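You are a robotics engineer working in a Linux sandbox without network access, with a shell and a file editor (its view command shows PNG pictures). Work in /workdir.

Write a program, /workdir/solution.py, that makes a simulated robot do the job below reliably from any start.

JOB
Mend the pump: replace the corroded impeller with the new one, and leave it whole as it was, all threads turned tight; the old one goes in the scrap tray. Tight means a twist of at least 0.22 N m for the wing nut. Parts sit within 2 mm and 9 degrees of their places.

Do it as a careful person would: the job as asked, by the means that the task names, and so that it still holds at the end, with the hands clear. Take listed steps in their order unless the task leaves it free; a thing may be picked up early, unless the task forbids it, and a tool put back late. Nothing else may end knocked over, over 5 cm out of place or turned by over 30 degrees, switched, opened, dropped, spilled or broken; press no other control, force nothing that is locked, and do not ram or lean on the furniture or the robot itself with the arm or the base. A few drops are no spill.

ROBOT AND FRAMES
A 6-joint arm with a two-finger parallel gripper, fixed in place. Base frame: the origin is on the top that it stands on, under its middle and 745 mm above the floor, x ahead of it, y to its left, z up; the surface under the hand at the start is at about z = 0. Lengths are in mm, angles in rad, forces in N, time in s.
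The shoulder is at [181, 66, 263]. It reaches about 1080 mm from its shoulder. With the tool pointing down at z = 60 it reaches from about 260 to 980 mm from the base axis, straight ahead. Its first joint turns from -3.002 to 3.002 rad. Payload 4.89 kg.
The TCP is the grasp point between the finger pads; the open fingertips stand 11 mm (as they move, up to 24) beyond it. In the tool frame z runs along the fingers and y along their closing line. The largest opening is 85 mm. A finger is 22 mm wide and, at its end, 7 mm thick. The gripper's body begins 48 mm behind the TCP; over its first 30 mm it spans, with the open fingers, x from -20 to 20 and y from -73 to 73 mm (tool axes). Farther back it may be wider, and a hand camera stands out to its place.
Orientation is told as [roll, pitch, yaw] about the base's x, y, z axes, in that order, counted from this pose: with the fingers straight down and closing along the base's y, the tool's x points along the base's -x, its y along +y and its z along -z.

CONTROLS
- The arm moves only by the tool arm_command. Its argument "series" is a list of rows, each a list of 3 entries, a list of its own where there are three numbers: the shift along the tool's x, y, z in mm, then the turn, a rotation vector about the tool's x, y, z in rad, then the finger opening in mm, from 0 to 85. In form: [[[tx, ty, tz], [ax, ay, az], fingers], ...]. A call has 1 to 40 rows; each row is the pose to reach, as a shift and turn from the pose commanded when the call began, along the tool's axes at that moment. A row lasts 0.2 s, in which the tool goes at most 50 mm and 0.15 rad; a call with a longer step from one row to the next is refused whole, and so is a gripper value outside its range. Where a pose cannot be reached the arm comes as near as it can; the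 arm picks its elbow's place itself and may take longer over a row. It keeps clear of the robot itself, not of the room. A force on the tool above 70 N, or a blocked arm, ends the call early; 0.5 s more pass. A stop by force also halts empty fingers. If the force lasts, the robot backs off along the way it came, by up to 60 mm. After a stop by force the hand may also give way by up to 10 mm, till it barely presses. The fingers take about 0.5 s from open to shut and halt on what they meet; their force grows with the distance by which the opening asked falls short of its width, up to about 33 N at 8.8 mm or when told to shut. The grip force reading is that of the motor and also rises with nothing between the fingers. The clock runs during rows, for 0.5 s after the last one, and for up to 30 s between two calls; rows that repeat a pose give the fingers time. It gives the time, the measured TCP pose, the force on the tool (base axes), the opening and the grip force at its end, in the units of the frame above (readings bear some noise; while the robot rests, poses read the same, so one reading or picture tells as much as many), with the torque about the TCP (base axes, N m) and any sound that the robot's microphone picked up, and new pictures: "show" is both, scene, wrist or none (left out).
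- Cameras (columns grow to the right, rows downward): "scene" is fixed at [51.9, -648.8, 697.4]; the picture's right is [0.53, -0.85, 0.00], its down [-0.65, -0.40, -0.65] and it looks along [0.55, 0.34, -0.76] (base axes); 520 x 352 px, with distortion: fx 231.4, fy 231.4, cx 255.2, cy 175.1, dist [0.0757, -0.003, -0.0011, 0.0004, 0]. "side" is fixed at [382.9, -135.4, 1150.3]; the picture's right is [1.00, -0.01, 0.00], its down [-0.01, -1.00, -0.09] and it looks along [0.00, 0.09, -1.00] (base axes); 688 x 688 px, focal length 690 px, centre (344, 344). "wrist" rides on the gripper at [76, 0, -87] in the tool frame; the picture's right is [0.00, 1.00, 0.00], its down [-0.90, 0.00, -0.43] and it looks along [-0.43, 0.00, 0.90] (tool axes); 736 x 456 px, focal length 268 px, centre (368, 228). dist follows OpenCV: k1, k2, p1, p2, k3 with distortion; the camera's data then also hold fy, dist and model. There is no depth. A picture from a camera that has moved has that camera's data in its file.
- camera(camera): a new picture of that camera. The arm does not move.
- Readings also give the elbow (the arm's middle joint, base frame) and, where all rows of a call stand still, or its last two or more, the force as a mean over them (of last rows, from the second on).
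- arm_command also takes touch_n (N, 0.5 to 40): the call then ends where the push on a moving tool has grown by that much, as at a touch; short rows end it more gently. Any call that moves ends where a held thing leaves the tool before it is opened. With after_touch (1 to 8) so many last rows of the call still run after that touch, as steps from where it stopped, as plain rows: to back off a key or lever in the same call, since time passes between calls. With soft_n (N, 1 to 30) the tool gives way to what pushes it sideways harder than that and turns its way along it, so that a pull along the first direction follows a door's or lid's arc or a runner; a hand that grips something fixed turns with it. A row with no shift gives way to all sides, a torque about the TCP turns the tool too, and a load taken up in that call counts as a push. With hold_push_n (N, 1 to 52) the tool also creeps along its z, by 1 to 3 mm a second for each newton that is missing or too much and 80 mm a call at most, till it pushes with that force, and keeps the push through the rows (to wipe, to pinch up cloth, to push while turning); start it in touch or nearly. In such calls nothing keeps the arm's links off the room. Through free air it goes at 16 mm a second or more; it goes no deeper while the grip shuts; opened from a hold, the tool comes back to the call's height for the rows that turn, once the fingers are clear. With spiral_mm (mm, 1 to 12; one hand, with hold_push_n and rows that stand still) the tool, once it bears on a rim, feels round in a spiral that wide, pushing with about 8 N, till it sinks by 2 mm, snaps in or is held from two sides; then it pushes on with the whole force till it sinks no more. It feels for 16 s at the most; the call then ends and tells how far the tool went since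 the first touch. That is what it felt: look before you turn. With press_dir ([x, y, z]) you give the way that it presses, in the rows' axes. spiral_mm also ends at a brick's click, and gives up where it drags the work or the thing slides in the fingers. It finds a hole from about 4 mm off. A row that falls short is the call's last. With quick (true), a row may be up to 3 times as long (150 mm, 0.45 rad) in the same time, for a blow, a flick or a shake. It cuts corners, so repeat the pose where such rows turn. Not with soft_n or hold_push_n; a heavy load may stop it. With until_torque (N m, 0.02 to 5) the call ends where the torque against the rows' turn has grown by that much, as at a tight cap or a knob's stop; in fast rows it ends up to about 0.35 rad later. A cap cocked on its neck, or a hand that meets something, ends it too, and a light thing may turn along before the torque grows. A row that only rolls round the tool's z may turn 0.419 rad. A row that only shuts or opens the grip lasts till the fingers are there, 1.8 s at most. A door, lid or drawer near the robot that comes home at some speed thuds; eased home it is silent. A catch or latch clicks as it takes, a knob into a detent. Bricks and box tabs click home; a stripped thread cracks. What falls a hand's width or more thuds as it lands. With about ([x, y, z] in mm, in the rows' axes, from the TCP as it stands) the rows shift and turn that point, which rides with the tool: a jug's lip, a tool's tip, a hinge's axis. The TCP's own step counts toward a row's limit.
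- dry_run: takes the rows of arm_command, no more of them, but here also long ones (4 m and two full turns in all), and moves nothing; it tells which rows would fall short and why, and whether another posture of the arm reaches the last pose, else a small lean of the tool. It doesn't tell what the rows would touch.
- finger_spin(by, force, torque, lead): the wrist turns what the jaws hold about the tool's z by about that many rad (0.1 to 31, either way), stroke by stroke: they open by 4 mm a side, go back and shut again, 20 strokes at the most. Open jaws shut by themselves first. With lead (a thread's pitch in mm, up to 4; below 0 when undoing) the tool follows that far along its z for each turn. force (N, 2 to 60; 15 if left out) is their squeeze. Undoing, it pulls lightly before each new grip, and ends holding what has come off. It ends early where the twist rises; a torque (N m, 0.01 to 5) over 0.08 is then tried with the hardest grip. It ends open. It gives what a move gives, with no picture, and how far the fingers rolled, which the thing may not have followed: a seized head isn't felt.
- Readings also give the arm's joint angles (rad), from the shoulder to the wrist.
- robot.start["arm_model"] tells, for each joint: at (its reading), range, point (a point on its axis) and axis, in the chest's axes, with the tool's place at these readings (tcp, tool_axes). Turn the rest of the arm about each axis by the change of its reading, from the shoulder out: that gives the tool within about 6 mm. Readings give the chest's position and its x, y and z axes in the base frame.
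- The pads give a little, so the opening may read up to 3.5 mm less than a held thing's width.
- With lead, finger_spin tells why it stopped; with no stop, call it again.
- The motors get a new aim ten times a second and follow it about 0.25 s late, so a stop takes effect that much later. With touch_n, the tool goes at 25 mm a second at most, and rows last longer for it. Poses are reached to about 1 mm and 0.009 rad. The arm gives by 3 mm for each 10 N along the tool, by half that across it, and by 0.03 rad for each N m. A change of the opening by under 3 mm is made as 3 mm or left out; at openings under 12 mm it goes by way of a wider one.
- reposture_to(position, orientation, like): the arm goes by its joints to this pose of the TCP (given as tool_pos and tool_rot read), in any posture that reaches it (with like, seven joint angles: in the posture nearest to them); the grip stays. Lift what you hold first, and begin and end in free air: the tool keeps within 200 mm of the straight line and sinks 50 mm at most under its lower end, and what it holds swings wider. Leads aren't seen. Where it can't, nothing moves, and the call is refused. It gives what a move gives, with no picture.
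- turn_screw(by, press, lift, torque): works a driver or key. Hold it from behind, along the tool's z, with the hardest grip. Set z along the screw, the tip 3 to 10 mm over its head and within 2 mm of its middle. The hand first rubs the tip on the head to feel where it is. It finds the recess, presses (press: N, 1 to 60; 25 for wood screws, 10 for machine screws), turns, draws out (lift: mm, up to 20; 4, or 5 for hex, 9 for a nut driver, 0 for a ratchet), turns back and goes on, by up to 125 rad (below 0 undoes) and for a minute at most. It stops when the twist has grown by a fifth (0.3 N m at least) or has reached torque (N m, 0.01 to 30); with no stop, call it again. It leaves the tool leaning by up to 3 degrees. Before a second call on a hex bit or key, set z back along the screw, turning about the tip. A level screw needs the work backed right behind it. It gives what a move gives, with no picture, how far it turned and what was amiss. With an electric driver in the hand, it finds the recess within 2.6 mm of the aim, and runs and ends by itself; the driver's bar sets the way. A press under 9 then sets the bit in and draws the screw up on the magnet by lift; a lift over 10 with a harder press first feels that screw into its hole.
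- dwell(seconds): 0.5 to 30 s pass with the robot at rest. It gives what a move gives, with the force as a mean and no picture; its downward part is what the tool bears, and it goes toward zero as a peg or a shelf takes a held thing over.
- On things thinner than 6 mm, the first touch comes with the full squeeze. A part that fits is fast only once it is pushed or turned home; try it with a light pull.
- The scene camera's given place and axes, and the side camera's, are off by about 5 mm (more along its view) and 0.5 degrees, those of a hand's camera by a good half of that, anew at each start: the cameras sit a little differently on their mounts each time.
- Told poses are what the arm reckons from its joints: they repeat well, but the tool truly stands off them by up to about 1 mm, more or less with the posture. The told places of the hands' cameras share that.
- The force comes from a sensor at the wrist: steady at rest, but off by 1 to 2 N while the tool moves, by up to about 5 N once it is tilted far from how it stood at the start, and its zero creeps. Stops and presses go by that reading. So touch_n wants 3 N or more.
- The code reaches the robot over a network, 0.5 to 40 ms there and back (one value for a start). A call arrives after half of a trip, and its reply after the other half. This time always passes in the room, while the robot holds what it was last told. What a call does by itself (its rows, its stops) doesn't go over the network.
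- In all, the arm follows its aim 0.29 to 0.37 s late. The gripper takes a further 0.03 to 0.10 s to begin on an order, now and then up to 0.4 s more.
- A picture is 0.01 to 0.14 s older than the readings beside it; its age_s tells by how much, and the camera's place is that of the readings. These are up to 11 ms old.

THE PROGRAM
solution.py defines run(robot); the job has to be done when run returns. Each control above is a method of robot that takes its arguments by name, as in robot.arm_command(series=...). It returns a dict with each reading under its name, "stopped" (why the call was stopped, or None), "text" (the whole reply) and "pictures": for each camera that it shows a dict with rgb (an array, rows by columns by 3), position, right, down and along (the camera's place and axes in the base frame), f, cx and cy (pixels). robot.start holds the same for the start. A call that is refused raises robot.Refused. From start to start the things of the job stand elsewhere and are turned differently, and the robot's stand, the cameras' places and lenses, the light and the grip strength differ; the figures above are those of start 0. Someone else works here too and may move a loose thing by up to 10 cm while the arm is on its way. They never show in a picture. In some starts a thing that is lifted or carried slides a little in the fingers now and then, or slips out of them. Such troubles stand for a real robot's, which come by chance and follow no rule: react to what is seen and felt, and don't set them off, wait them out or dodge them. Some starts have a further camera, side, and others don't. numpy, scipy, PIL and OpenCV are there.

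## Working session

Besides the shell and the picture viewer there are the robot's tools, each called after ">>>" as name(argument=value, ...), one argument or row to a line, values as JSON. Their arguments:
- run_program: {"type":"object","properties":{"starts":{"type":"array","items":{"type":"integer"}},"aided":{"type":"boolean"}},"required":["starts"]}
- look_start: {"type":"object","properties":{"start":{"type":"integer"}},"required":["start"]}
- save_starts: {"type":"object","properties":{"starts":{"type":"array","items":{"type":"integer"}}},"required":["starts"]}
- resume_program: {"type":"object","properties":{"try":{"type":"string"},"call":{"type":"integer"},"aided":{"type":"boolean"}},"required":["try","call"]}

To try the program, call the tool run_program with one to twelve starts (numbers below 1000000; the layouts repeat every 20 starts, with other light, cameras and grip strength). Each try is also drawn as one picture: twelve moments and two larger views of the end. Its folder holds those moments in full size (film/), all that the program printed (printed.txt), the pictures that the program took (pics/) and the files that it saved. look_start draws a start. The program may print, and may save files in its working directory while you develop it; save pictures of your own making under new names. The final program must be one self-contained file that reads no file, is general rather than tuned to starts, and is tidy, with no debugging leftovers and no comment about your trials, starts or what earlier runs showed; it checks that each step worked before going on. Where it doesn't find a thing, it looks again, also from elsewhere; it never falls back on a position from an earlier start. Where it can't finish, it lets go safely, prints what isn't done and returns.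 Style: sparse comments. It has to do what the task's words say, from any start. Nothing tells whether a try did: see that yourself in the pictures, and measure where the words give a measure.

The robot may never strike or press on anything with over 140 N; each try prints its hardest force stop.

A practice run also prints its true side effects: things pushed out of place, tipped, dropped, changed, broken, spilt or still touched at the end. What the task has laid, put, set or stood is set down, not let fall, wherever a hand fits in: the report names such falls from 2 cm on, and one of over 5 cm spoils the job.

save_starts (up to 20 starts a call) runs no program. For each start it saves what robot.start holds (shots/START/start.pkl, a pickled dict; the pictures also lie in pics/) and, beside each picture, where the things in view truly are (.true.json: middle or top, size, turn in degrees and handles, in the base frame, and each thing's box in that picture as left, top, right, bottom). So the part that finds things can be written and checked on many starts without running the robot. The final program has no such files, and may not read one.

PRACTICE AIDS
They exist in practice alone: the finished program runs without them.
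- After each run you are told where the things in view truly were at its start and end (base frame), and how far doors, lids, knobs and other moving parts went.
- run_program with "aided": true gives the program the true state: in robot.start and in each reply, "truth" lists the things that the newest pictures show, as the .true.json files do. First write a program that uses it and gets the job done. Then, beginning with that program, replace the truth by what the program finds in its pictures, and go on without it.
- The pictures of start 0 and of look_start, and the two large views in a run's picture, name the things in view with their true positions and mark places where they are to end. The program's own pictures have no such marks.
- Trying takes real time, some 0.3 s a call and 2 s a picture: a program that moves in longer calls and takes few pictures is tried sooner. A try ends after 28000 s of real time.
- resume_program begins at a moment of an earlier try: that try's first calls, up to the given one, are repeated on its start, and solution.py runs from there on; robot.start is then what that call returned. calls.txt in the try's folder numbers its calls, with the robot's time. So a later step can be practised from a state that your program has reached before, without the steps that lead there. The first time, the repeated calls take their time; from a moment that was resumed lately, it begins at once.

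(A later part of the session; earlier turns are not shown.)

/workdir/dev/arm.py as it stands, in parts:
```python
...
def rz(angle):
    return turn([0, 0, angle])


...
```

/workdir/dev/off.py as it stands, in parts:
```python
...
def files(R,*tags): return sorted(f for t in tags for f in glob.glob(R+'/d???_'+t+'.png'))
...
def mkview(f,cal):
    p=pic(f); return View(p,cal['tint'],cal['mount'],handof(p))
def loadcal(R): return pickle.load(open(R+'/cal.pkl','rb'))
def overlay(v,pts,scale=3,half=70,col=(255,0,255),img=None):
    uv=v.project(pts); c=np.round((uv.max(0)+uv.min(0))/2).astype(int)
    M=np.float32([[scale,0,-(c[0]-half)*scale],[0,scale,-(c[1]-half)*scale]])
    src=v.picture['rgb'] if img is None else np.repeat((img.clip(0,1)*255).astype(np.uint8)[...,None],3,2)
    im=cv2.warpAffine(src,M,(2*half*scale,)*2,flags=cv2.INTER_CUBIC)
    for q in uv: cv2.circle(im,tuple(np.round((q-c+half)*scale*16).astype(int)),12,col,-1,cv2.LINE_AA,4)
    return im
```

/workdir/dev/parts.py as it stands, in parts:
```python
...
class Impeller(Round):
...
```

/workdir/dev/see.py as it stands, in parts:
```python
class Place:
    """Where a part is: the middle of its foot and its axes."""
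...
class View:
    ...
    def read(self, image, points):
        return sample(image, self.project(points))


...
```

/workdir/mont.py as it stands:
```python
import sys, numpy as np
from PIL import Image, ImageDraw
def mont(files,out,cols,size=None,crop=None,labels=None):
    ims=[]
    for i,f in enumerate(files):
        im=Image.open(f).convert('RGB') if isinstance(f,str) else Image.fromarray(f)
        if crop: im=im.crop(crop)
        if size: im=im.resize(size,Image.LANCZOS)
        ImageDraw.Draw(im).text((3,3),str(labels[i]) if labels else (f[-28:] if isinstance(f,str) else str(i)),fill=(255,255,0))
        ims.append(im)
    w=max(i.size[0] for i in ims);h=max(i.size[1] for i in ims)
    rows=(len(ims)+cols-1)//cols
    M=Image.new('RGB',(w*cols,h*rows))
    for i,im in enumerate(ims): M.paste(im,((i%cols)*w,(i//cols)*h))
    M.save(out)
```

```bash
        low = place(getattr(thing, "points", np.zeros((1, 3))))[:, 2].min()
        level = min((0, 4, 16, COVER_SEAT, IMPELLER_SEAT), key=lambda z: abs(z - low) + 3 * (z == 4))
        if place.tilt < 0.16:
            place = Place(at(place([0, 0, thing.middle]), low), rz(place.yaw))
        if abs(level - low) < 4:
            place = Place(place.pos + (level - low) * UP, place.axes)
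        return thing.refit(views, place) or place

    def hidden(self, point, eye, skip):''')
s=s.replace("pose.grip if load is None else load.width","pose.grip if load is None else load.grip")
open('/workdir/dev/plan.py','w').write(s)
s=open('/workdir/dev/parts.py').read()
s=s.replace('''    middle = 0.0

    def __init__(self, name):
        self.name, self.place, self.lost = name, None, True
''','''    def __init__(self, name):
        self.name, self.place, self.lost = name, None, True
        self.in_hand, self.grip, self.twist = None, 0.0, 0.0
''')
s=s.replace("    middle = 20.0\n","    radius, middle = 85, 20.0\n")
s=s.replace("reaches, least, play = (6, 3, 2), 0.3,","reaches, least, play = (6, 3, 2), 0.45,").replace("reaches, least, play = (4, 2, 1.5), 0.3,","reaches, least, play = (4, 2, 1.5), 0.4,")
open('/workdir/dev/parts.py','w').write(s)
s=open('/workdir/dev/arm.py').read()
s=s.replace("import functools\n","import functools\nimport itertools\n").replace("DOWN = np.diag([-1.0, 1.0, -1.0])\n","DOWN = np.diag([-1.0, 1.0, -1.0])\nEYE = np.array([76.0, 0.0, -87.0])\n")
open('/workdir/dev/arm.py','w').write(s)
EOF
cat > dev/debug.py <<'EOF'


# ---- dev logging (not part of the final program)
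import json, sys, time, traceback, pickle
from PIL import Image
_log=open('log.txt','w'); _k=[0]; _J=[None]; _n=[0]
def L(*a): print('%6.1f #%d'%(_J[0].arm.last['time_s'] if _J[0] else 0,_n[0]),*a,file=_log,flush=True)
def _who(skip=('move','grip','settle','follow','go','view','persist','<lambda>','call','<listcomp>','<genexpr>','w','_who','look','reaches','plan')):
    return '/'.join([f.name for f in traceback.extract_stack() if f.name not in skip][-2:])
def P(p): return None if p is None else '%s y%.1f t%.0f'%(np.round(p.pos,1).tolist(),math.degrees(p.yaw),math.degrees(p.tilt))
class Spy:
    def __init__(s,r): s.r=r; s.start=r.start; s.Refused=r.Refused
    def __getattr__(s,name):
        def call(**k):
            _n[0]+=1
            try: rep=getattr(s.r,name)(**k)
            except s.r.Refused as e: L('REFUSED',name,str(e)[:200]); raise
            if name=='dry_run':
                if 'would fall short' in rep: L('   dry',_who(),rep['would fall short'][:90])
                return rep
            tag=''
            if 'wrist' in (rep.get('pictures') or {}):
                p=rep['pictures']['wrist']; tag='d%03d_%s'%(_k[0],_who().split('/')[-1]); _k[0]+=1
                Image.fromarray(p['rgb']).save(tag+'.png',compress_level=1)
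                d={a:(v.tolist() if hasattr(v,'tolist') else v) for a,v in p.items() if a!='rgb'}
                d.update(tool_pos=rep['tool_pos'],tool_rot=rep['tool_rot'],width=rep['width'],truth=json.dumps(rep.get('truth',[])))
                json.dump(d,open(tag+'.json','w'))
            L(_who(),len(k.get('series',[])),{a:v for a,v in k.items() if a not in('series','show')} or '',rep['tool_pos'],np.round(rep['tool_rot'],2).tolist(),'w',rep['width'],'F',rep.get('mean force',rep['ft_force']),'Tz',rep['torque'][2],(rep['stopped'] or '')[:70],rep.get('heard',''),'SHORT' if any(a.startswith('out of reach') for a in rep) else '',tag)
            return rep
        return call
def _truth(thing,place):
    nm={'cover':'pump cover','scrap tray':'scrap tray inside'}.get(thing.name,'wing nut' if 'nut' in thing.name else thing.name)
    T=[o for o in _J[0].arm.last.get('truth',[]) if o['name']==nm]
    if not T or place is None: return ''
    o=min(T,key=lambda o:apart(o.get('centre',o.get('top')),place.pos)); q=np.array(o.get('centre',o.get('top')),float)
    if nm=='pump cover' and o['tilt']<20: q=q+rz(math.radians(o['yaw']))@[0,15,0]
    return 'TRUE %s y%s t%s'%(q.round(1).tolist(),o['yaw'],o.get('tilt'))
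def _wrap(cls,name,fmt):
    f=getattr(cls,name)
    def w(*a,**k):
        t=time.process_time(); r=f(*a,**k); L('  >',name,fmt(a,r),'%.1fs'%(time.process_time()-t)); return r
    setattr(cls,name,w)
_fo=fit_outline
def fit_outline(*a,**k):
    r=_fo(*a,**k); L('  > outline',np.round(r[0],3).tolist(),'share %.2f'%r[1]); return r
_wrap(Nut,'match',lambda a,r:'%s %.2f'%(P(r[0]),r[1]))
for _c in (Nut,Round,Tray):
    for _m in ('refit','examine'): _wrap(_c,_m,lambda a,r:'%s %s %s'%(a[0].name,P(r),_truth(a[0],r or (a[2] if isinstance(a[2],Place) else Place(a[2],np.eye(3))))))
_wrap(Bench,'candidates',lambda a,r:'%s %s'%(a[1].name,np.round(r).tolist()))
_wrap(Bench,'spots',lambda a,r:'%s %s'%(a[1].name,np.round(r)[:3].tolist()))
_wrap(Job,'hold',lambda a,r:'%s in hand %s'%(a[1].name,a[1].in_hand.pos.round(1)))
_wrap(Job,'gauge',lambda a,r:'%s in hand %s'%(a[1].name,a[1].in_hand.pos.round(1)))
_wrap(Job,'find_stroke',lambda a,r:'%.2f %.2f %.2f lean %s'%(a[1].least,a[1].low,a[1].high,a[1].lean.round(3)))
_co=Job.close_on
def _close_on(s,thing,g):
    L('  > grasp',thing.name,'plain' if g.plain else 'ODD','low' if g.low else '','w',g.width,'yaw %.2f lean %s'%(g.pose.yaw,g.pose.lean.round(2))); return _co(s,thing,g)
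Job.close_on=_close_on
_sv=Job.survey
def _survey(s):
    _sv(s); pickle.dump(dict(tint=s.tint,mount=s.mount,c=s.bench.pump.pos,yaw=s.bench.pump.yaw),open('cal.pkl','wb'))
    b=s.bench; Image.fromarray((np.dstack([b.clutter,b.bare&(b.top(b.points)==0),b.table])*200).astype(np.uint8)).save('chart.png')
    L('  > pump',P(b.pump),_truth(s.cover,s.cover.place))
Job.survey=_survey
_in=Job.__init__
def _init(s,r): _in(s,r); _J[0]=s
Job.__init__=_init
_print=print
def print(*a,**k):
    if 'file' in k: return _print(*a,**k)
    _print('%.0f'%_J[0].arm.last['time_s'],*a); L('PRINT',*a)
_run=run
def run(robot):
    try: _run(Spy(robot))
    except Exception: L(traceback.format_exc()); _print(traceback.format_exc()[-700:])
EOF
cat > build.sh <<'EOF'
#!/bin/sh
cd /workdir/dev && cat arm.py see.py parts.py plan.py job.py "$@" > ../solution.py && python3 -c "import ast;ast.parse(open('/workdir/solution.py').read())" && wc -l ../solution.py
EOF
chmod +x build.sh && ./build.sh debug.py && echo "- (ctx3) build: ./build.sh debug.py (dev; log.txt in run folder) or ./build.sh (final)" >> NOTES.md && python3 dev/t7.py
```

```text
1532 ../solution.py
none /workdir/runs/016_start15/d031_near_new.png {'s': 0.3684210526315789}
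none /workdir/runs/016_start3/d031_near_new.png {'s': 0.11666666666666667}
none /workdir/runs/017_start17/d040_grip_pum.png {'s': 0.43243243243243246}
none /workdir/runs/017_start6/d026_mid_new.png {'s': 0.4}
far_new    13 mean [ 0.24 -0.27  0.    0.12  0.73  0.09] sd [0.75 0.67 0.   1.62 0.09] max [1.59 1.4  0.   3.24] min 0.57
mid_new    12 mean [ 0.01  0.2   0.   -0.09  0.71  0.11] sd [0.68 0.48 0.   0.91 0.1 ] max [1.19 1.35 0.   2.46] min 0.53
near_new   11 mean [-0.12  0.26  0.    0.06  0.71  0.09] sd [0.7  0.47 0.   0.9  0.13] max [1.43 1.16 0.   1.84] min 0.51
grip_new   12 mean [-0.41  0.37  0.   -0.31  0.68  0.13] sd [0.71 0.57 0.   1.34 0.11] max [1.01 1.1  0.   2.57] min 0.48
new_on     12 mean [ 0.09  0.12 -0.    3.04  0.66  0.12] sd [0.56 0.47 0.   5.94 0.04] max [ 0.78  0.87  0.   11.2 ] min 0.58
old_on     12 mean [-0.05 -0.11  0.    0.69  0.67  0.1 ] sd [0.52 0.39 0.   1.81 0.07] max [1.04 0.79 0.   4.33] min 0.55
mid_pum    12 mean [-0.01  0.02 -0.    0.07  0.94  0.17] sd [0.54 0.61 0.   0.37 0.05] max [0.95 1.38 0.   0.73] min 0.82
near_pum   12 mean [ 0.08 -0.03 -0.    0.09  0.85  0.16] sd [0.61 0.66 0.   0.37 0.07] max [1.33 1.31 0.   0.72] min 0.72
grip_pum   10 mean [0.29 0.13 0.   0.02 0.84 0.2 ] sd [0.68 0.59 0.   0.4  0.13] max [1.17 1.   0.   0.66] min 0.55
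cover_on   13 mean [ 0.26 -0.1   0.    0.02  0.83  0.15] sd [0.4  0.53 0.   0.14 0.04] max [0.74 0.89 0.   0.31] min 0.77
tray       12 mean [ 0.33  0.15  0.   -0.04  0.83  0.08] sd [0.83 1.04 0.   0.32 0.04] max [1.4  2.17 0.   0.96] min 0.77
put        12 mean [ 0.02 -0.05 -0.   -4.42  0.55  0.09] sd [0.61 0.46 0.   9.99 0.04] max [ 1.26  0.92  0.   17.73] min 0.47
mid_win    27 mean [ 0.23 -0.08  0.   -0.3   0.55  0.06] sd [0.51 0.66 0.   0.52 0.04] max [1.06 1.55 0.   1.13] min 0.47
far_cor    1 mean [ -0.04   0.06  -0.   -10.46   0.62   0.06] sd [0. 0. 0. 0. 0.] max [0. 0. 0. 0.] min 0.62
mid_cor    1 mean [-1.26  0.36 -0.   -6.82  0.77  0.07] sd [0. 0. 0. 0. 0.] max [0. 0. 0. 0.] min 0.77
```

```bash
cd /workdir && sed -i 's/reaches, least, play = (4, 2, 1.5), 0.4,/reaches, least, play = (4, 2, 1.5), 0.3,/; s/reaches, least, play = (6, 3, 2), 0.45,/reaches, least, play = (6, 3, 2), 0.38,/' dev/parts.py && ./build.sh debug.py
```

```text
1532 ../solution.py
```

>>> run_program(
  starts=[1,4],
  aided=true,
)

```text
start 1: the program ran to its end; ended at 640 s after 288 calls; force stops 0; side effects: none; picture: runs/018_start1/film.png
truly, at the start (base frame, mm): new impeller middle [460.0, -323.0, 13.0], turned 34.0 degrees; pump cover middle [316.0, -179.0, 176.0], turned -45.0 degrees; wing nut middle [279.0, -120.0, 171.0], turned -45.0 degrees; wing nut middle [375.0, -216.0, 171.0], turned -45.0 degrees; corroded impeller middle [327.0, -168.0, 165.0], turned -45.0 degrees; scrap tray inside top [629.0, -325.0, 4.0], turned -45.0 degrees; scrap tray middle [629.0, -325.0, 14.0], turned -45.0 degrees
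truly, at the end (base frame, mm): new impeller middle [460.0, -323.0, 13.0], turned 34.0 degrees; pump cover middle [556.0, -135.0, 26.0], turned -29.0 degrees; wing nut middle [489.0, 11.0, 11.0], turned -17.0 degrees; wing nut middle [344.0, -410.0, 11.0], turned 109.0 degrees; corroded impeller middle [327.0, -168.0, 165.0], turned -45.0 degrees; scrap tray inside top [629.0, -325.0, 4.0], turned -45.0 degrees
33 Trying again: the wing nuts weren't made out
67 Trying again: the wing nuts weren't made out
102 Trying again: the wing nuts weren't made out
423 Trying again: the corroded impeller wasn't where it had been seen
455 Trying again: the corroded impeller wasn't where it had been seen
487 Trying again: the corroded impeller wasn't where it had been seen
516 Trying again: the corroded impeller wasn't where it had been seen
548 Trying again: the corroded impeller wasn't where it had been seen
577 Trying again: the corroded impeller wasn't where it had been seen
608 Trying again: the corroded impeller wasn't where it had been seen
637 Trying again: the corroded impeller wasn't where it had been seen
637 Stopped: the corroded impeller wasn't where it had been seen. Not done: scrapping the corroded impeller, fitting the new impeller, fitting the cover, screwing on the second wing nut, screwing on the first wing nut.

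start 4: the program ran to its end; ended at 160 s after 48 calls; force stops 0; side effects: none; picture: runs/018_start4/film.png
truly, at the start (base frame, mm): new impeller middle [473.0, -306.0, 13.0], turned -54.0 degrees; pump cover middle [281.0, -285.0, 176.0], turned -45.0 degrees; wing nut middle [243.0, -226.0, 171.0], turned -45.0 degrees; wing nut middle [339.0, -322.0, 171.0], turned -45.0 degrees; corroded impeller middle [291.0, -274.0, 165.0], turned -45.0 degrees; scrap tray inside top [594.0, -431.0, 4.0], turned -45.0 degrees
truly, at the end (base frame, mm): new impeller middle [473.0, -306.0, 13.0], turned -54.0 degrees; pump cover middle [281.0, -285.0, 176.0], turned -45.0 degrees; wing nut middle [243.0, -226.0, 171.0], turned -45.0 degrees; wing nut middle [339.0, -322.0, 177.0], turned 26.0 degrees; corroded impeller middle [291.0, -274.0, 165.0], turned -45.0 degrees; scrap tray inside top [594.0, -431.0, 4.0], turned -45.0 degrees; scrap tray middle [594.0, -431.0, 14.0], turned -45.0 degrees
157 Stopped: the first wing nut didn't come off. Not done: taking off the first wing nut, taking off the second wing nut, lifting off the cover, scrapping the corroded impeller, fitting the new impeller, fitting the cover, screwing on the second wing nut, screwing on the first wing nut.
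```

```bash
cd /workdir && cut -c1-190 runs/018_start4/log.txt | sed -n '1,200p' | grep -v "^ *[0-9.]* #[0-9]* survey" | head -70
```

```text
   0.0 #2 _survey/survey 27  [313.1, -317.7, 400.6] [0.0, 0.0, -1.23] w 85.3 F [-0.02, 0.11, -0.04] Tz 0.0    d000_survey
  20.8 #10 _survey/survey 11  [220.0, -295.3, 259.9] [-0.0, 0.0, -2.85] w 85.3 F [0.0, -0.4, 0.3] Tz 0.01    d004_survey
  23.8 #12 _survey/survey 11  [290.5, -279.5, 300.1] [-0.0, 0.0, -2.05] w 85.3 F [0.07, 0.0, 0.45] Tz -0.01    d005_survey
  26.8 #14 _survey/survey 11  [314.4, -336.7, 240.0] [0.0, -0.0, -1.25] w 85.3 F [0.3, 0.2, 0.7] Tz 0.0    d006_survey
  29.8 #16 _survey/survey 11  [361.3, -307.0, 300.3] [0.0, -0.0, -0.45] w 85.3 F [-0.41, -0.15, 0.07] Tz 0.01    d007_survey
  32.8 #18 _survey/survey 11  [307.7, -268.6, 260.3] [0.0, -0.0, 0.35] w 85.3 F [-0.2, 0.1, 0.6] Tz 0.0    d008_survey
  35.7 #18   > outline [-0.859, 1.339, -2.508, -0.004, 0.002, -0.007, -0.887, -0.296, 0.0] share 0.88
  35.7 #18   > match [340.7, -322.8, 160.0] y134.3 t0 0.85 0.2s
  35.7 #18   > refit first wing nut [340.7, -322.8, 160.0] y134.3 t0 TRUE [339.0, -322.0, 171.0] y-45.0 t0 0.2s
  35.7 #18   > match [244.1, -225.9, 160.0] y135.0 t0 0.88 0.2s
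  35.7 #18   > refit second wing nut [244.1, -225.9, 160.0] y135.0 t0 TRUE [243.0, -226.0, 171.0] y-45.0 t0 0.2s
  35.7 #18   > candidates scrap tray [[596.0, -418.0, 20.0]] 0.2s
  35.7 #18   > refit scrap tray [593.1, -430.3, 0.0] y135.0 t0 TRUE [594.0, -431.0, 4.0] y-45.0 tNone 0.1s
  35.7 #18   > candidates new impeller [[472.0, -306.0, 6.0]] 0.2s
  35.7 #18   > outline [-0.754, -0.024, -0.0, 0.0, 0.0, -0.1] share 0.93
  35.7 #18   > refit new impeller [474.4, -305.3, -0.0] y26.4 t0 TRUE [473.0, -306.0, 13.0] y-54.0 t0 0.1s
  35.7 #18   > pump [292.1, -274.3, 0.0] y-45.1 t0 TRUE [291.6, -274.4, 176.0] y-45.0 t0
  35.7 #20    dry unscrew/find_stroke row 11 (row 11: joint 6 at its end (1 is at the shoulder); short by 1.0 mm and 0.454 rad; 
  35.7 #21    dry unscrew/find_stroke row 15 (row 15: joint 6 at its end (1 is at the shoulder); short by 1.0 mm and 0.454 rad; 
  35.7 #22    dry unscrew/find_stroke row 15 (row 15: joint 6 at its end (1 is at the shoulder); short by 1.0 mm and 0.454 rad; 
  35.7 #23    dry unscrew/find_stroke row 18 (row 18: joint 6 at its end (1 is at the shoulder); short by 1.0 mm and 0.454 rad; 
  35.7 #24    dry unscrew/find_stroke row 24 (row 24: joint 6 at its end (1 is at the shoulder); short by 1.0 mm and 0.454 rad; 
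  35.7 #24   > find_stroke -2.74 -2.74 0.40 lean [0. 0. 0.] 0.2s
  35.7 #26 unscrew/over_nut 14  [340.5, -322.8, 222.5] [0.0, -0.0, -0.79] w 16.8 F [0.3, 0.1, 0.4] Tz 0.01    d009_over_nut
  41.7 #26   > match [340.1, -322.4, 160.0] y135.0 t0 0.86 0.1s
  41.7 #26   > refit first wing nut [340.1, -322.4, 160.0] y135.0 t0 TRUE [339.0, -322.0, 171.0] y-45.0 t0 0.1s
  41.7 #27 take_off/unscrew 6 {'touch_n': 6} [339.7, -322.6, 196.2] [0.0, -0.0, -0.79] w 16.8 F [0.1, 0.0, 0.3] Tz 0.01    
  43.7 #28 take_off/unscrew 3  [339.6, -322.8, 196.3] [0.0, -0.0, -0.79] w 4.0 F [-0.85, -0.74, 0.95] Tz 0.07    
  45.1 #29 take_off/unscrew 7  [339.7, -322.4, 196.4] [0.0, -0.0, 0.4] w 4.0 F [0.77, -0.8, -4.76] Tz -0.04    
  47.2 #30 take_off/unscrew 31  [338.4, -322.7, 196.6] [0.0, 0.0, 0.4] w 4.0 F [-2.91, -3.46, -7.21] Tz -0.04    
  55.3 #31 take_off/unscrew 31  [339.3, -322.5, 197.5] [0.0, 0.0, 0.39] w 4.0 F [-2.64, 0.91, -4.75] Tz -0.03    
  63.2 #32 take_off/unscrew 31  [339.0, -322.5, 198.0] [-0.0, 0.0, 0.4] w 4.0 F [-3.54, -2.86, -4.8] Tz -0.03    
  71.3 #33 take_off/unscrew 31  [338.8, -322.4, 198.6] [0.0, 0.0, 0.4] w 4.0 F [-4.36, -3.16, -4.69] Tz -0.03    
  79.3 #34 take_off/unscrew 31  [338.7, -322.4, 199.1] [0.0, 0.0, 0.4] w 4.0 F [-4.5, -2.72, -4.96] Tz -0.03    
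  87.1 #35 take_off/unscrew 31  [338.7, -322.4, 199.5] [0.0, 0.0, 0.4] w 4.0 F [-4.87, -2.46, -4.64] Tz -0.02    
  95.5 #36 take_off/unscrew 31  [338.8, -322.4, 199.9] [0.0, 0.01, 0.4] w 4.0 F [-3.5, -2.77, -5.19] Tz -0.03    
 103.5 #37 take_off/unscrew 31  [338.8, -322.5, 200.0] [0.0, 0.0, 0.4] w 4.0 F [-3.92, -3.05, -7.14] Tz -0.02    
 111.5 #38 take_off/unscrew 31  [338.9, -322.6, 201.0] [0.0, 0.0, 0.4] w 4.0 F [-3.79, -2.27, -5.15] Tz -0.03    
 119.6 #39 take_off/unscrew 31  [339.1, -322.4, 201.6] [0.0, 0.01, 0.4] w 4.0 F [-3.68, -2.19, -4.68] Tz -0.03    
 127.6 #40 take_off/unscrew 31  [339.0, -322.5, 202.0] [0.0, 0.0, 0.4] w 4.0 F [-3.84, -2.34, -4.54] Tz -0.02    
 136.1 #41 take_off/unscrew 31  [339.5, -322.6, 204.6] [0.0, 0.0, 0.4] w 4.0 F [-3.72, -0.68, -0.55] Tz 0.0    
 144.1 #42 unscrew/caught 7 {'touch_n': 4} [340.2, -323.0, 207.7] [0.0, 0.0, 0.4] w 4.0 F [-0.6, 0.1, 2.6] Tz -0.01 stopped in row 5: the force on the tool changed by as much as was aske   
 145.6 #43 unscrew/caught 1  [339.8, -322.6, 207.3] [-0.0, 0.0, 0.39] w 4.0 F [-2.8, -1.5, 8.3] Tz -0.01    
 146.5 #44 take_off/unscrew 31  [334.5, -314.9, 204.3] [0.02, 0.02, -0.01] w 0.0 F [-0.4, 1.4, 1.9] Tz -0.01 stopped in row 28: the held thing left the tool; the commanded pose is   
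 154.3 #45 take_off/unscrew 3  [334.5, -314.4, 204.2] [0.02, 0.02, -0.01] w 18.1 F [-0.25, 2.71, 3.33] Tz -0.01    
 155.9 #46 take_off/unscrew 1  [334.4, -314.7, 233.7] [0.01, 0.02, -0.01] w 16.8 F [-0.4, -0.2, 0.0] Tz 0.0    
 156.8 #46 PRINT Stopped: the first wing nut didn't come off. Not done: taking off the first wing nut, taking off the second wing nut, lifting off the cover, scrapping the corroded impeller,
 156.8 #47 run/withdraw 3  [334.4, -314.7, 233.6] [0.02, 0.02, -0.01] w 34.9 F [-0.25, -0.01, 0.2] Tz 0.0    
 158.3 #48 run/withdraw 3  [334.1, -314.3, 329.7] [0.01, 0.02, -0.01] w 34.9 F [-0.5, -0.4, 0.0] Tz 0.01    
```

```bash
cd /workdir && grep -n "match\|refit\|outline" runs/018_start1/log.txt | head -12 | cut -c1-170; echo ...; grep -n "" runs/018_start1/log.txt | awk '/ 3[89][0-9]\.[0-9] #| 4[0-2][0-9]\.[0-9] #/' | cut -c1-190 | tail -22
```

```text
10:  32.7 #18   > outline [1.093, 1.885, 4.519, -0.001, -0.001, -0.0, 2.454, -2.46, -0.006] share 0.82
11:  32.7 #18   > match [374.7, -216.7, 160.0] y134.4 t0 0.85 0.2s
12:  32.7 #18   > refit first wing nut [374.7, -216.7, 160.0] y134.4 t0 TRUE [375.0, -216.0, 171.0] y-45.0 t0 0.2s
13:  32.7 #18   > match [278.0, -119.9, 160.0] y135.2 t0 0.67 0.3s
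14:  32.7 #18   > refit second wing nut None TRUE [279.0, -120.0, 171.0] y-45.0 t0 0.3s
25:  67.3 #36   > outline [1.132, 1.844, 5.034, -0.002, -0.0, -0.0, -0.522, -0.545, -0.008] share 0.82
26:  67.3 #36   > match [374.7, -216.7, 160.0] y134.9 t0 0.84 0.2s
27:  67.3 #36   > refit first wing nut [374.7, -216.7, 160.0] y134.9 t0 TRUE [375.0, -216.0, 171.0] y-45.0 t0 0.2s
28:  67.3 #36   > match [278.3, -120.1, 160.0] y134.9 t0 0.68 0.3s
29:  67.3 #36   > refit second wing nut None TRUE [279.0, -120.0, 171.0] y-45.0 t0 0.3s
40: 101.5 #54   > outline [0.713, 1.72, 5.037, -0.001, -0.002, -0.0, 0.417, -0.521, -0.01] share 0.90
41: 101.5 #54   > match [374.8, -216.7, 160.0] y134.8 t0 0.85 0.2s
...
140: 399.1 #165 _close_on/close_on 3  [327.0, -168.4, 204.5] [-0.0, -0.01, -0.79] w 40.0 F [-0.43, -0.25, 1.68] Tz -0.01    
141: 400.4 #165   > hold cover in hand [ 0.6  0.  54.5] 0.0s
142: 400.4 #166 lift_cover/lift 5  [326.6, -167.9, 229.3] [-0.0, -0.01, -0.79] w 40.0 F [-0.5, 0.0, -4.2] Tz -0.01    
143: 402.1 #166   > spots cover [[562.0, -121.0, 0.0], [606.0, -93.0, 0.0], [634.0, -57.0, 0.0]] 0.2s
144: 402.1 #168 park/set_down 17  [562.3, -121.5, 70.1] [-0.0, -0.01, -0.5] w 40.0 F [-0.9, -0.4, -3.8] Tz 0.0    
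145: 406.4 #169 park/set_down 11 {'touch_n': 3} [562.8, -121.8, 54.5] [-0.0, -0.01, -0.5] w 40.0 F [0.1, -0.5, -2.3] Tz 0.0 stopped in row 10: the force on the tool changed by as much as was
146: 409.0 #170 set_down/release 3  [562.8, -121.7, 54.5] [-0.0, -0.01, -0.5] w 58.3 F [-0.1, -0.47, 0.65] Tz 0.01    
147: 410.4 #171 park/set_down 6  [562.9, -121.9, 89.8] [-0.0, -0.01, -0.5] w 58.9 F [-0.6, -0.6, 0.5] Tz 0.0    
148: 412.2 #173 scrap/take 18  [327.1, -168.9, 254.0] [-0.0, 0.0, -0.78] w 45.5 F [-1.26, -0.38, 0.64] Tz 0.01    d041_take
149: 416.6 #173   > outline [-0.66, 1.265, 0.0, 0.0, -0.0, 0.064] share 0.78
150: 416.6 #173   > refit corroded impeller [326.7, -168.3, 152.0] y43.8 t0 TRUE [327.0, -168.0, 165.0] y-45.0 t0 0.1s
151: 416.6 #174 scrap/take 10 {'touch_n': 5} [327.1, -169.1, 213.8] [-0.0, 0.0, -0.78] w 45.5 F [-0.3, -0.3, 0.5] Tz 0.01    d042_take
152: 419.3 #174   > outline [-2.379, 2.51, 0.001, 0.0, -0.0, 0.04] share 0.65
153: 419.3 #174   > refit corroded impeller [326.8, -168.3, 152.0] y43.6 t0 TRUE [327.0, -168.0, 165.0] y-45.0 t0 0.1s
154: 419.3 #175 scrap/take 6 {'touch_n': 5} [327.2, -169.1, 188.7] [-0.0, 0.0, -0.78] w 45.5 F [-0.5, -0.5, 1.1] Tz 0.0    d043_take
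155: 421.3 #175   > outline [0.547, -0.57, 0.0, -0.0, 0.0, -0.08] share 0.24
156: 421.3 #175   > refit corroded impeller None TRUE [327.0, -168.0, 165.0] y-45.0 t0 0.1s
157: 421.3 #176 scrap/take 3  [327.2, -169.1, 188.7] [-0.0, 0.0, -0.78] w 45.5 F [-0.31, -0.34, 0.95] Tz -0.01    
158: 422.6 #177 scrap/take 1  [327.3, -169.1, 228.6] [-0.0, 0.0, -0.78] w 45.5 F [-0.7, -0.4, 0.5] Tz 0.0    
159: 423.4 #177 PRINT Trying again: the corroded impeller wasn't where it had been seen
160: 423.4 #179 search/look_round 21  [352.1, -137.2, 329.8] [0.0, 0.0, 0.9] w 85.1 F [-0.67, -0.54, 0.5] Tz 0.0    d044_look_round
161: 428.2 #181 search/look_round 20  [348.6, -201.9, 329.9] [0.0, 0.0, -1.0] w 85.1 F [-0.66, -0.15, 0.78] Tz 0.01    d045_look_round
```

```bash
cd /workdir && cat > dev/t6.py <<'EOF'
exec(open('/workdir/dev/off.py').read())
R='runs/018_start1'; cal=loadcal(R); ims=[]
for f in files(R,'survey')[4:9]:
    v=mkview(f,cal); pts=np.array([[278.5,-120,170.]]); ims+=[overlay(v,pts,4,37),overlay(v,pts,4,37,img=v.steel)]
v=mkview(R+'/d043_take.png',cal); o=Impeller('o','green'); pts=Place([327,-168,152],rz(-.785))(o.edges.points)
ims+=[overlay(v,pts,1,148),overlay(v,pts,1,148,img=v.green)]
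for f in sorted(glob.glob(R+'/d0[23]?_over_nut.png'))+sorted(glob.glob(R+'/d0[34]?_take.png'))[:3]:
    v=mkview(f,cal); pts=v.picture['tool_pos'][None]-[0,0,50]; ims+=[overlay(v,pts,2,74)]
mont(ims,'v/a.png',6)
EOF
python3 dev/t6.py; grep "match" runs/018_start1/log.txt | tail -5 | cut -c1-100; sed -n '100,135p' runs/018_start1/log.txt | cut -c1-150 | grep -v "unscrew 31"
```

```text
 101.5 #54   > match [278.4, -120.2, 160.0] y135.0 t0 0.68 0.3s
 135.7 #72   > match [374.6, -216.7, 160.0] y135.0 t0 0.84 0.2s
 135.7 #72   > match [278.2, -120.2, 160.0] y135.2 t0 0.68 0.3s
 145.7 #108   > match [374.3, -216.3, 160.0] y134.4 t0 0.84 0.1s
 272.4 #135   > match [278.2, -120.1, 160.0] y134.3 t0 0.84 0.1s
 267.5 #133   > find_stroke -3.84 -2.64 0.50 lean [0. 0. 0.] 0.0s
 267.5 #135 unscrew/over_nut 21  [279.0, -120.6, 222.2] [0.0, 0.0, -0.78] w 16.7 F [-0.6, -0.4, 1.1] Tz 0.01    d037_over_nut
 272.4 #135   > match [278.2, -120.1, 160.0] y134.3 t0 0.84 0.1s
 272.4 #135   > refit second wing nut [278.2, -120.1, 160.0] y134.3 t0 TRUE [279.0, -120.0, 171.0] y-45.0 t0 0.1s
 272.4 #136 take_off/unscrew 6 {'touch_n': 6} [279.1, -120.6, 196.1] [0.0, 0.0, -0.78] w 16.7 F [0.0, -0.1, 1.2] Tz -0.01    
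 274.3 #137 take_off/unscrew 3  [279.0, -120.7, 196.2] [0.0, 0.0, -0.78] w 4.0 F [-0.47, -1.01, 1.91] Tz -0.02    
 275.7 #138 take_off/unscrew 8  [279.0, -119.6, 196.4] [0.01, -0.0, 0.5] w 4.0 F [0.48, 2.28, -7.0] Tz 0.01    
 372.8 #151 unscrew/caught 7 {'touch_n': 4} [278.4, -120.7, 211.9] [0.0, -0.0, 0.5] w 4.0 F [-0.3, -0.8, 0.3] Tz -0.01    
 374.8 #151   > hold second wing nut in hand [ 0. -0. 36.] 0.0s
 374.8 #152 unscrew/lift 5  [278.4, -120.7, 237.0] [0.0, -0.0, 0.5] w 4.0 F [-0.4, -0.4, 0.4] Tz -0.02    
 376.4 #152   > spots second wing nut [[486.0, 11.0, 0.0], [518.0, -25.0, 0.0], [542.0, -65.0, 0.0]] 0.2s
 376.4 #154 park/set_down 20  [487.5, 10.6, 53.1] [0.0, -0.0, -0.3] w 4.0 F [-0.8, -0.4, 0.6] Tz 0.01    
 381.4 #155 park/set_down 11 {'touch_n': 3} [487.9, 10.5, 36.8] [0.0, -0.0, -0.3] w 4.0 F [-0.7, -0.2, 1.1] Tz 0.01 stopped in row 11: the force on th
 384.1 #156 set_down/release 3  [487.9, 10.4, 36.8] [0.0, -0.0, -0.3] w 22.0 F [-0.86, -0.41, 0.86] Tz 0.0    
 385.5 #157 park/set_down 6  [487.7, 10.5, 72.0] [0.0, -0.0, -0.3] w 22.0 F [-0.5, -0.7, 0.3] Tz -0.01    
 387.3 #159 lift_cover/take 18  [327.3, -168.8, 269.3] [0.0, 0.0, -0.78] w 64.1 F [-1.1, -0.75, 0.72] Tz -0.02    d038_take
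 391.5 #159   > outline [0.2, 0.13, -0.002, 0.0, 0.0, -0.024] share 0.85
 391.5 #159   > refit cover [326.6, -168.5, 150.0] y-45.1 t0 TRUE [326.6, -168.4, 176.0] y-45.0 t0 0.1s
 391.5 #160 lift_cover/take 10 {'touch_n': 5} [327.3, -168.7, 229.2] [0.0, 0.0, -0.78] w 64.1 F [-1.2, -0.3, 0.5] Tz 0.01    d039_take
 394.3 #160   > outline [0.892, 0.106, -0.002, 0.0, 0.0, 0.017] share 0.68
 394.3 #160   > refit cover [326.4, -168.4, 150.0] y-45.1 t0 TRUE [326.6, -168.4, 176.0] y-45.0 t0 0.1s
 394.3 #161 lift_cover/take 7 {'touch_n': 5} [327.3, -168.8, 204.5] [0.0, 0.0, -0.78] w 64.1 F [-1.0, -0.7, 1.0] Tz 0.0    d040_take
 396.5 #161   > outline [1.043, -1.102, -0.003, -0.0, -0.0, -0.024] share 0.77
 396.5 #161   > refit cover [326.5, -168.5, 150.0] y-45.1 t0 TRUE [326.6, -168.4, 176.0] y-45.0 t0 0.1s
```

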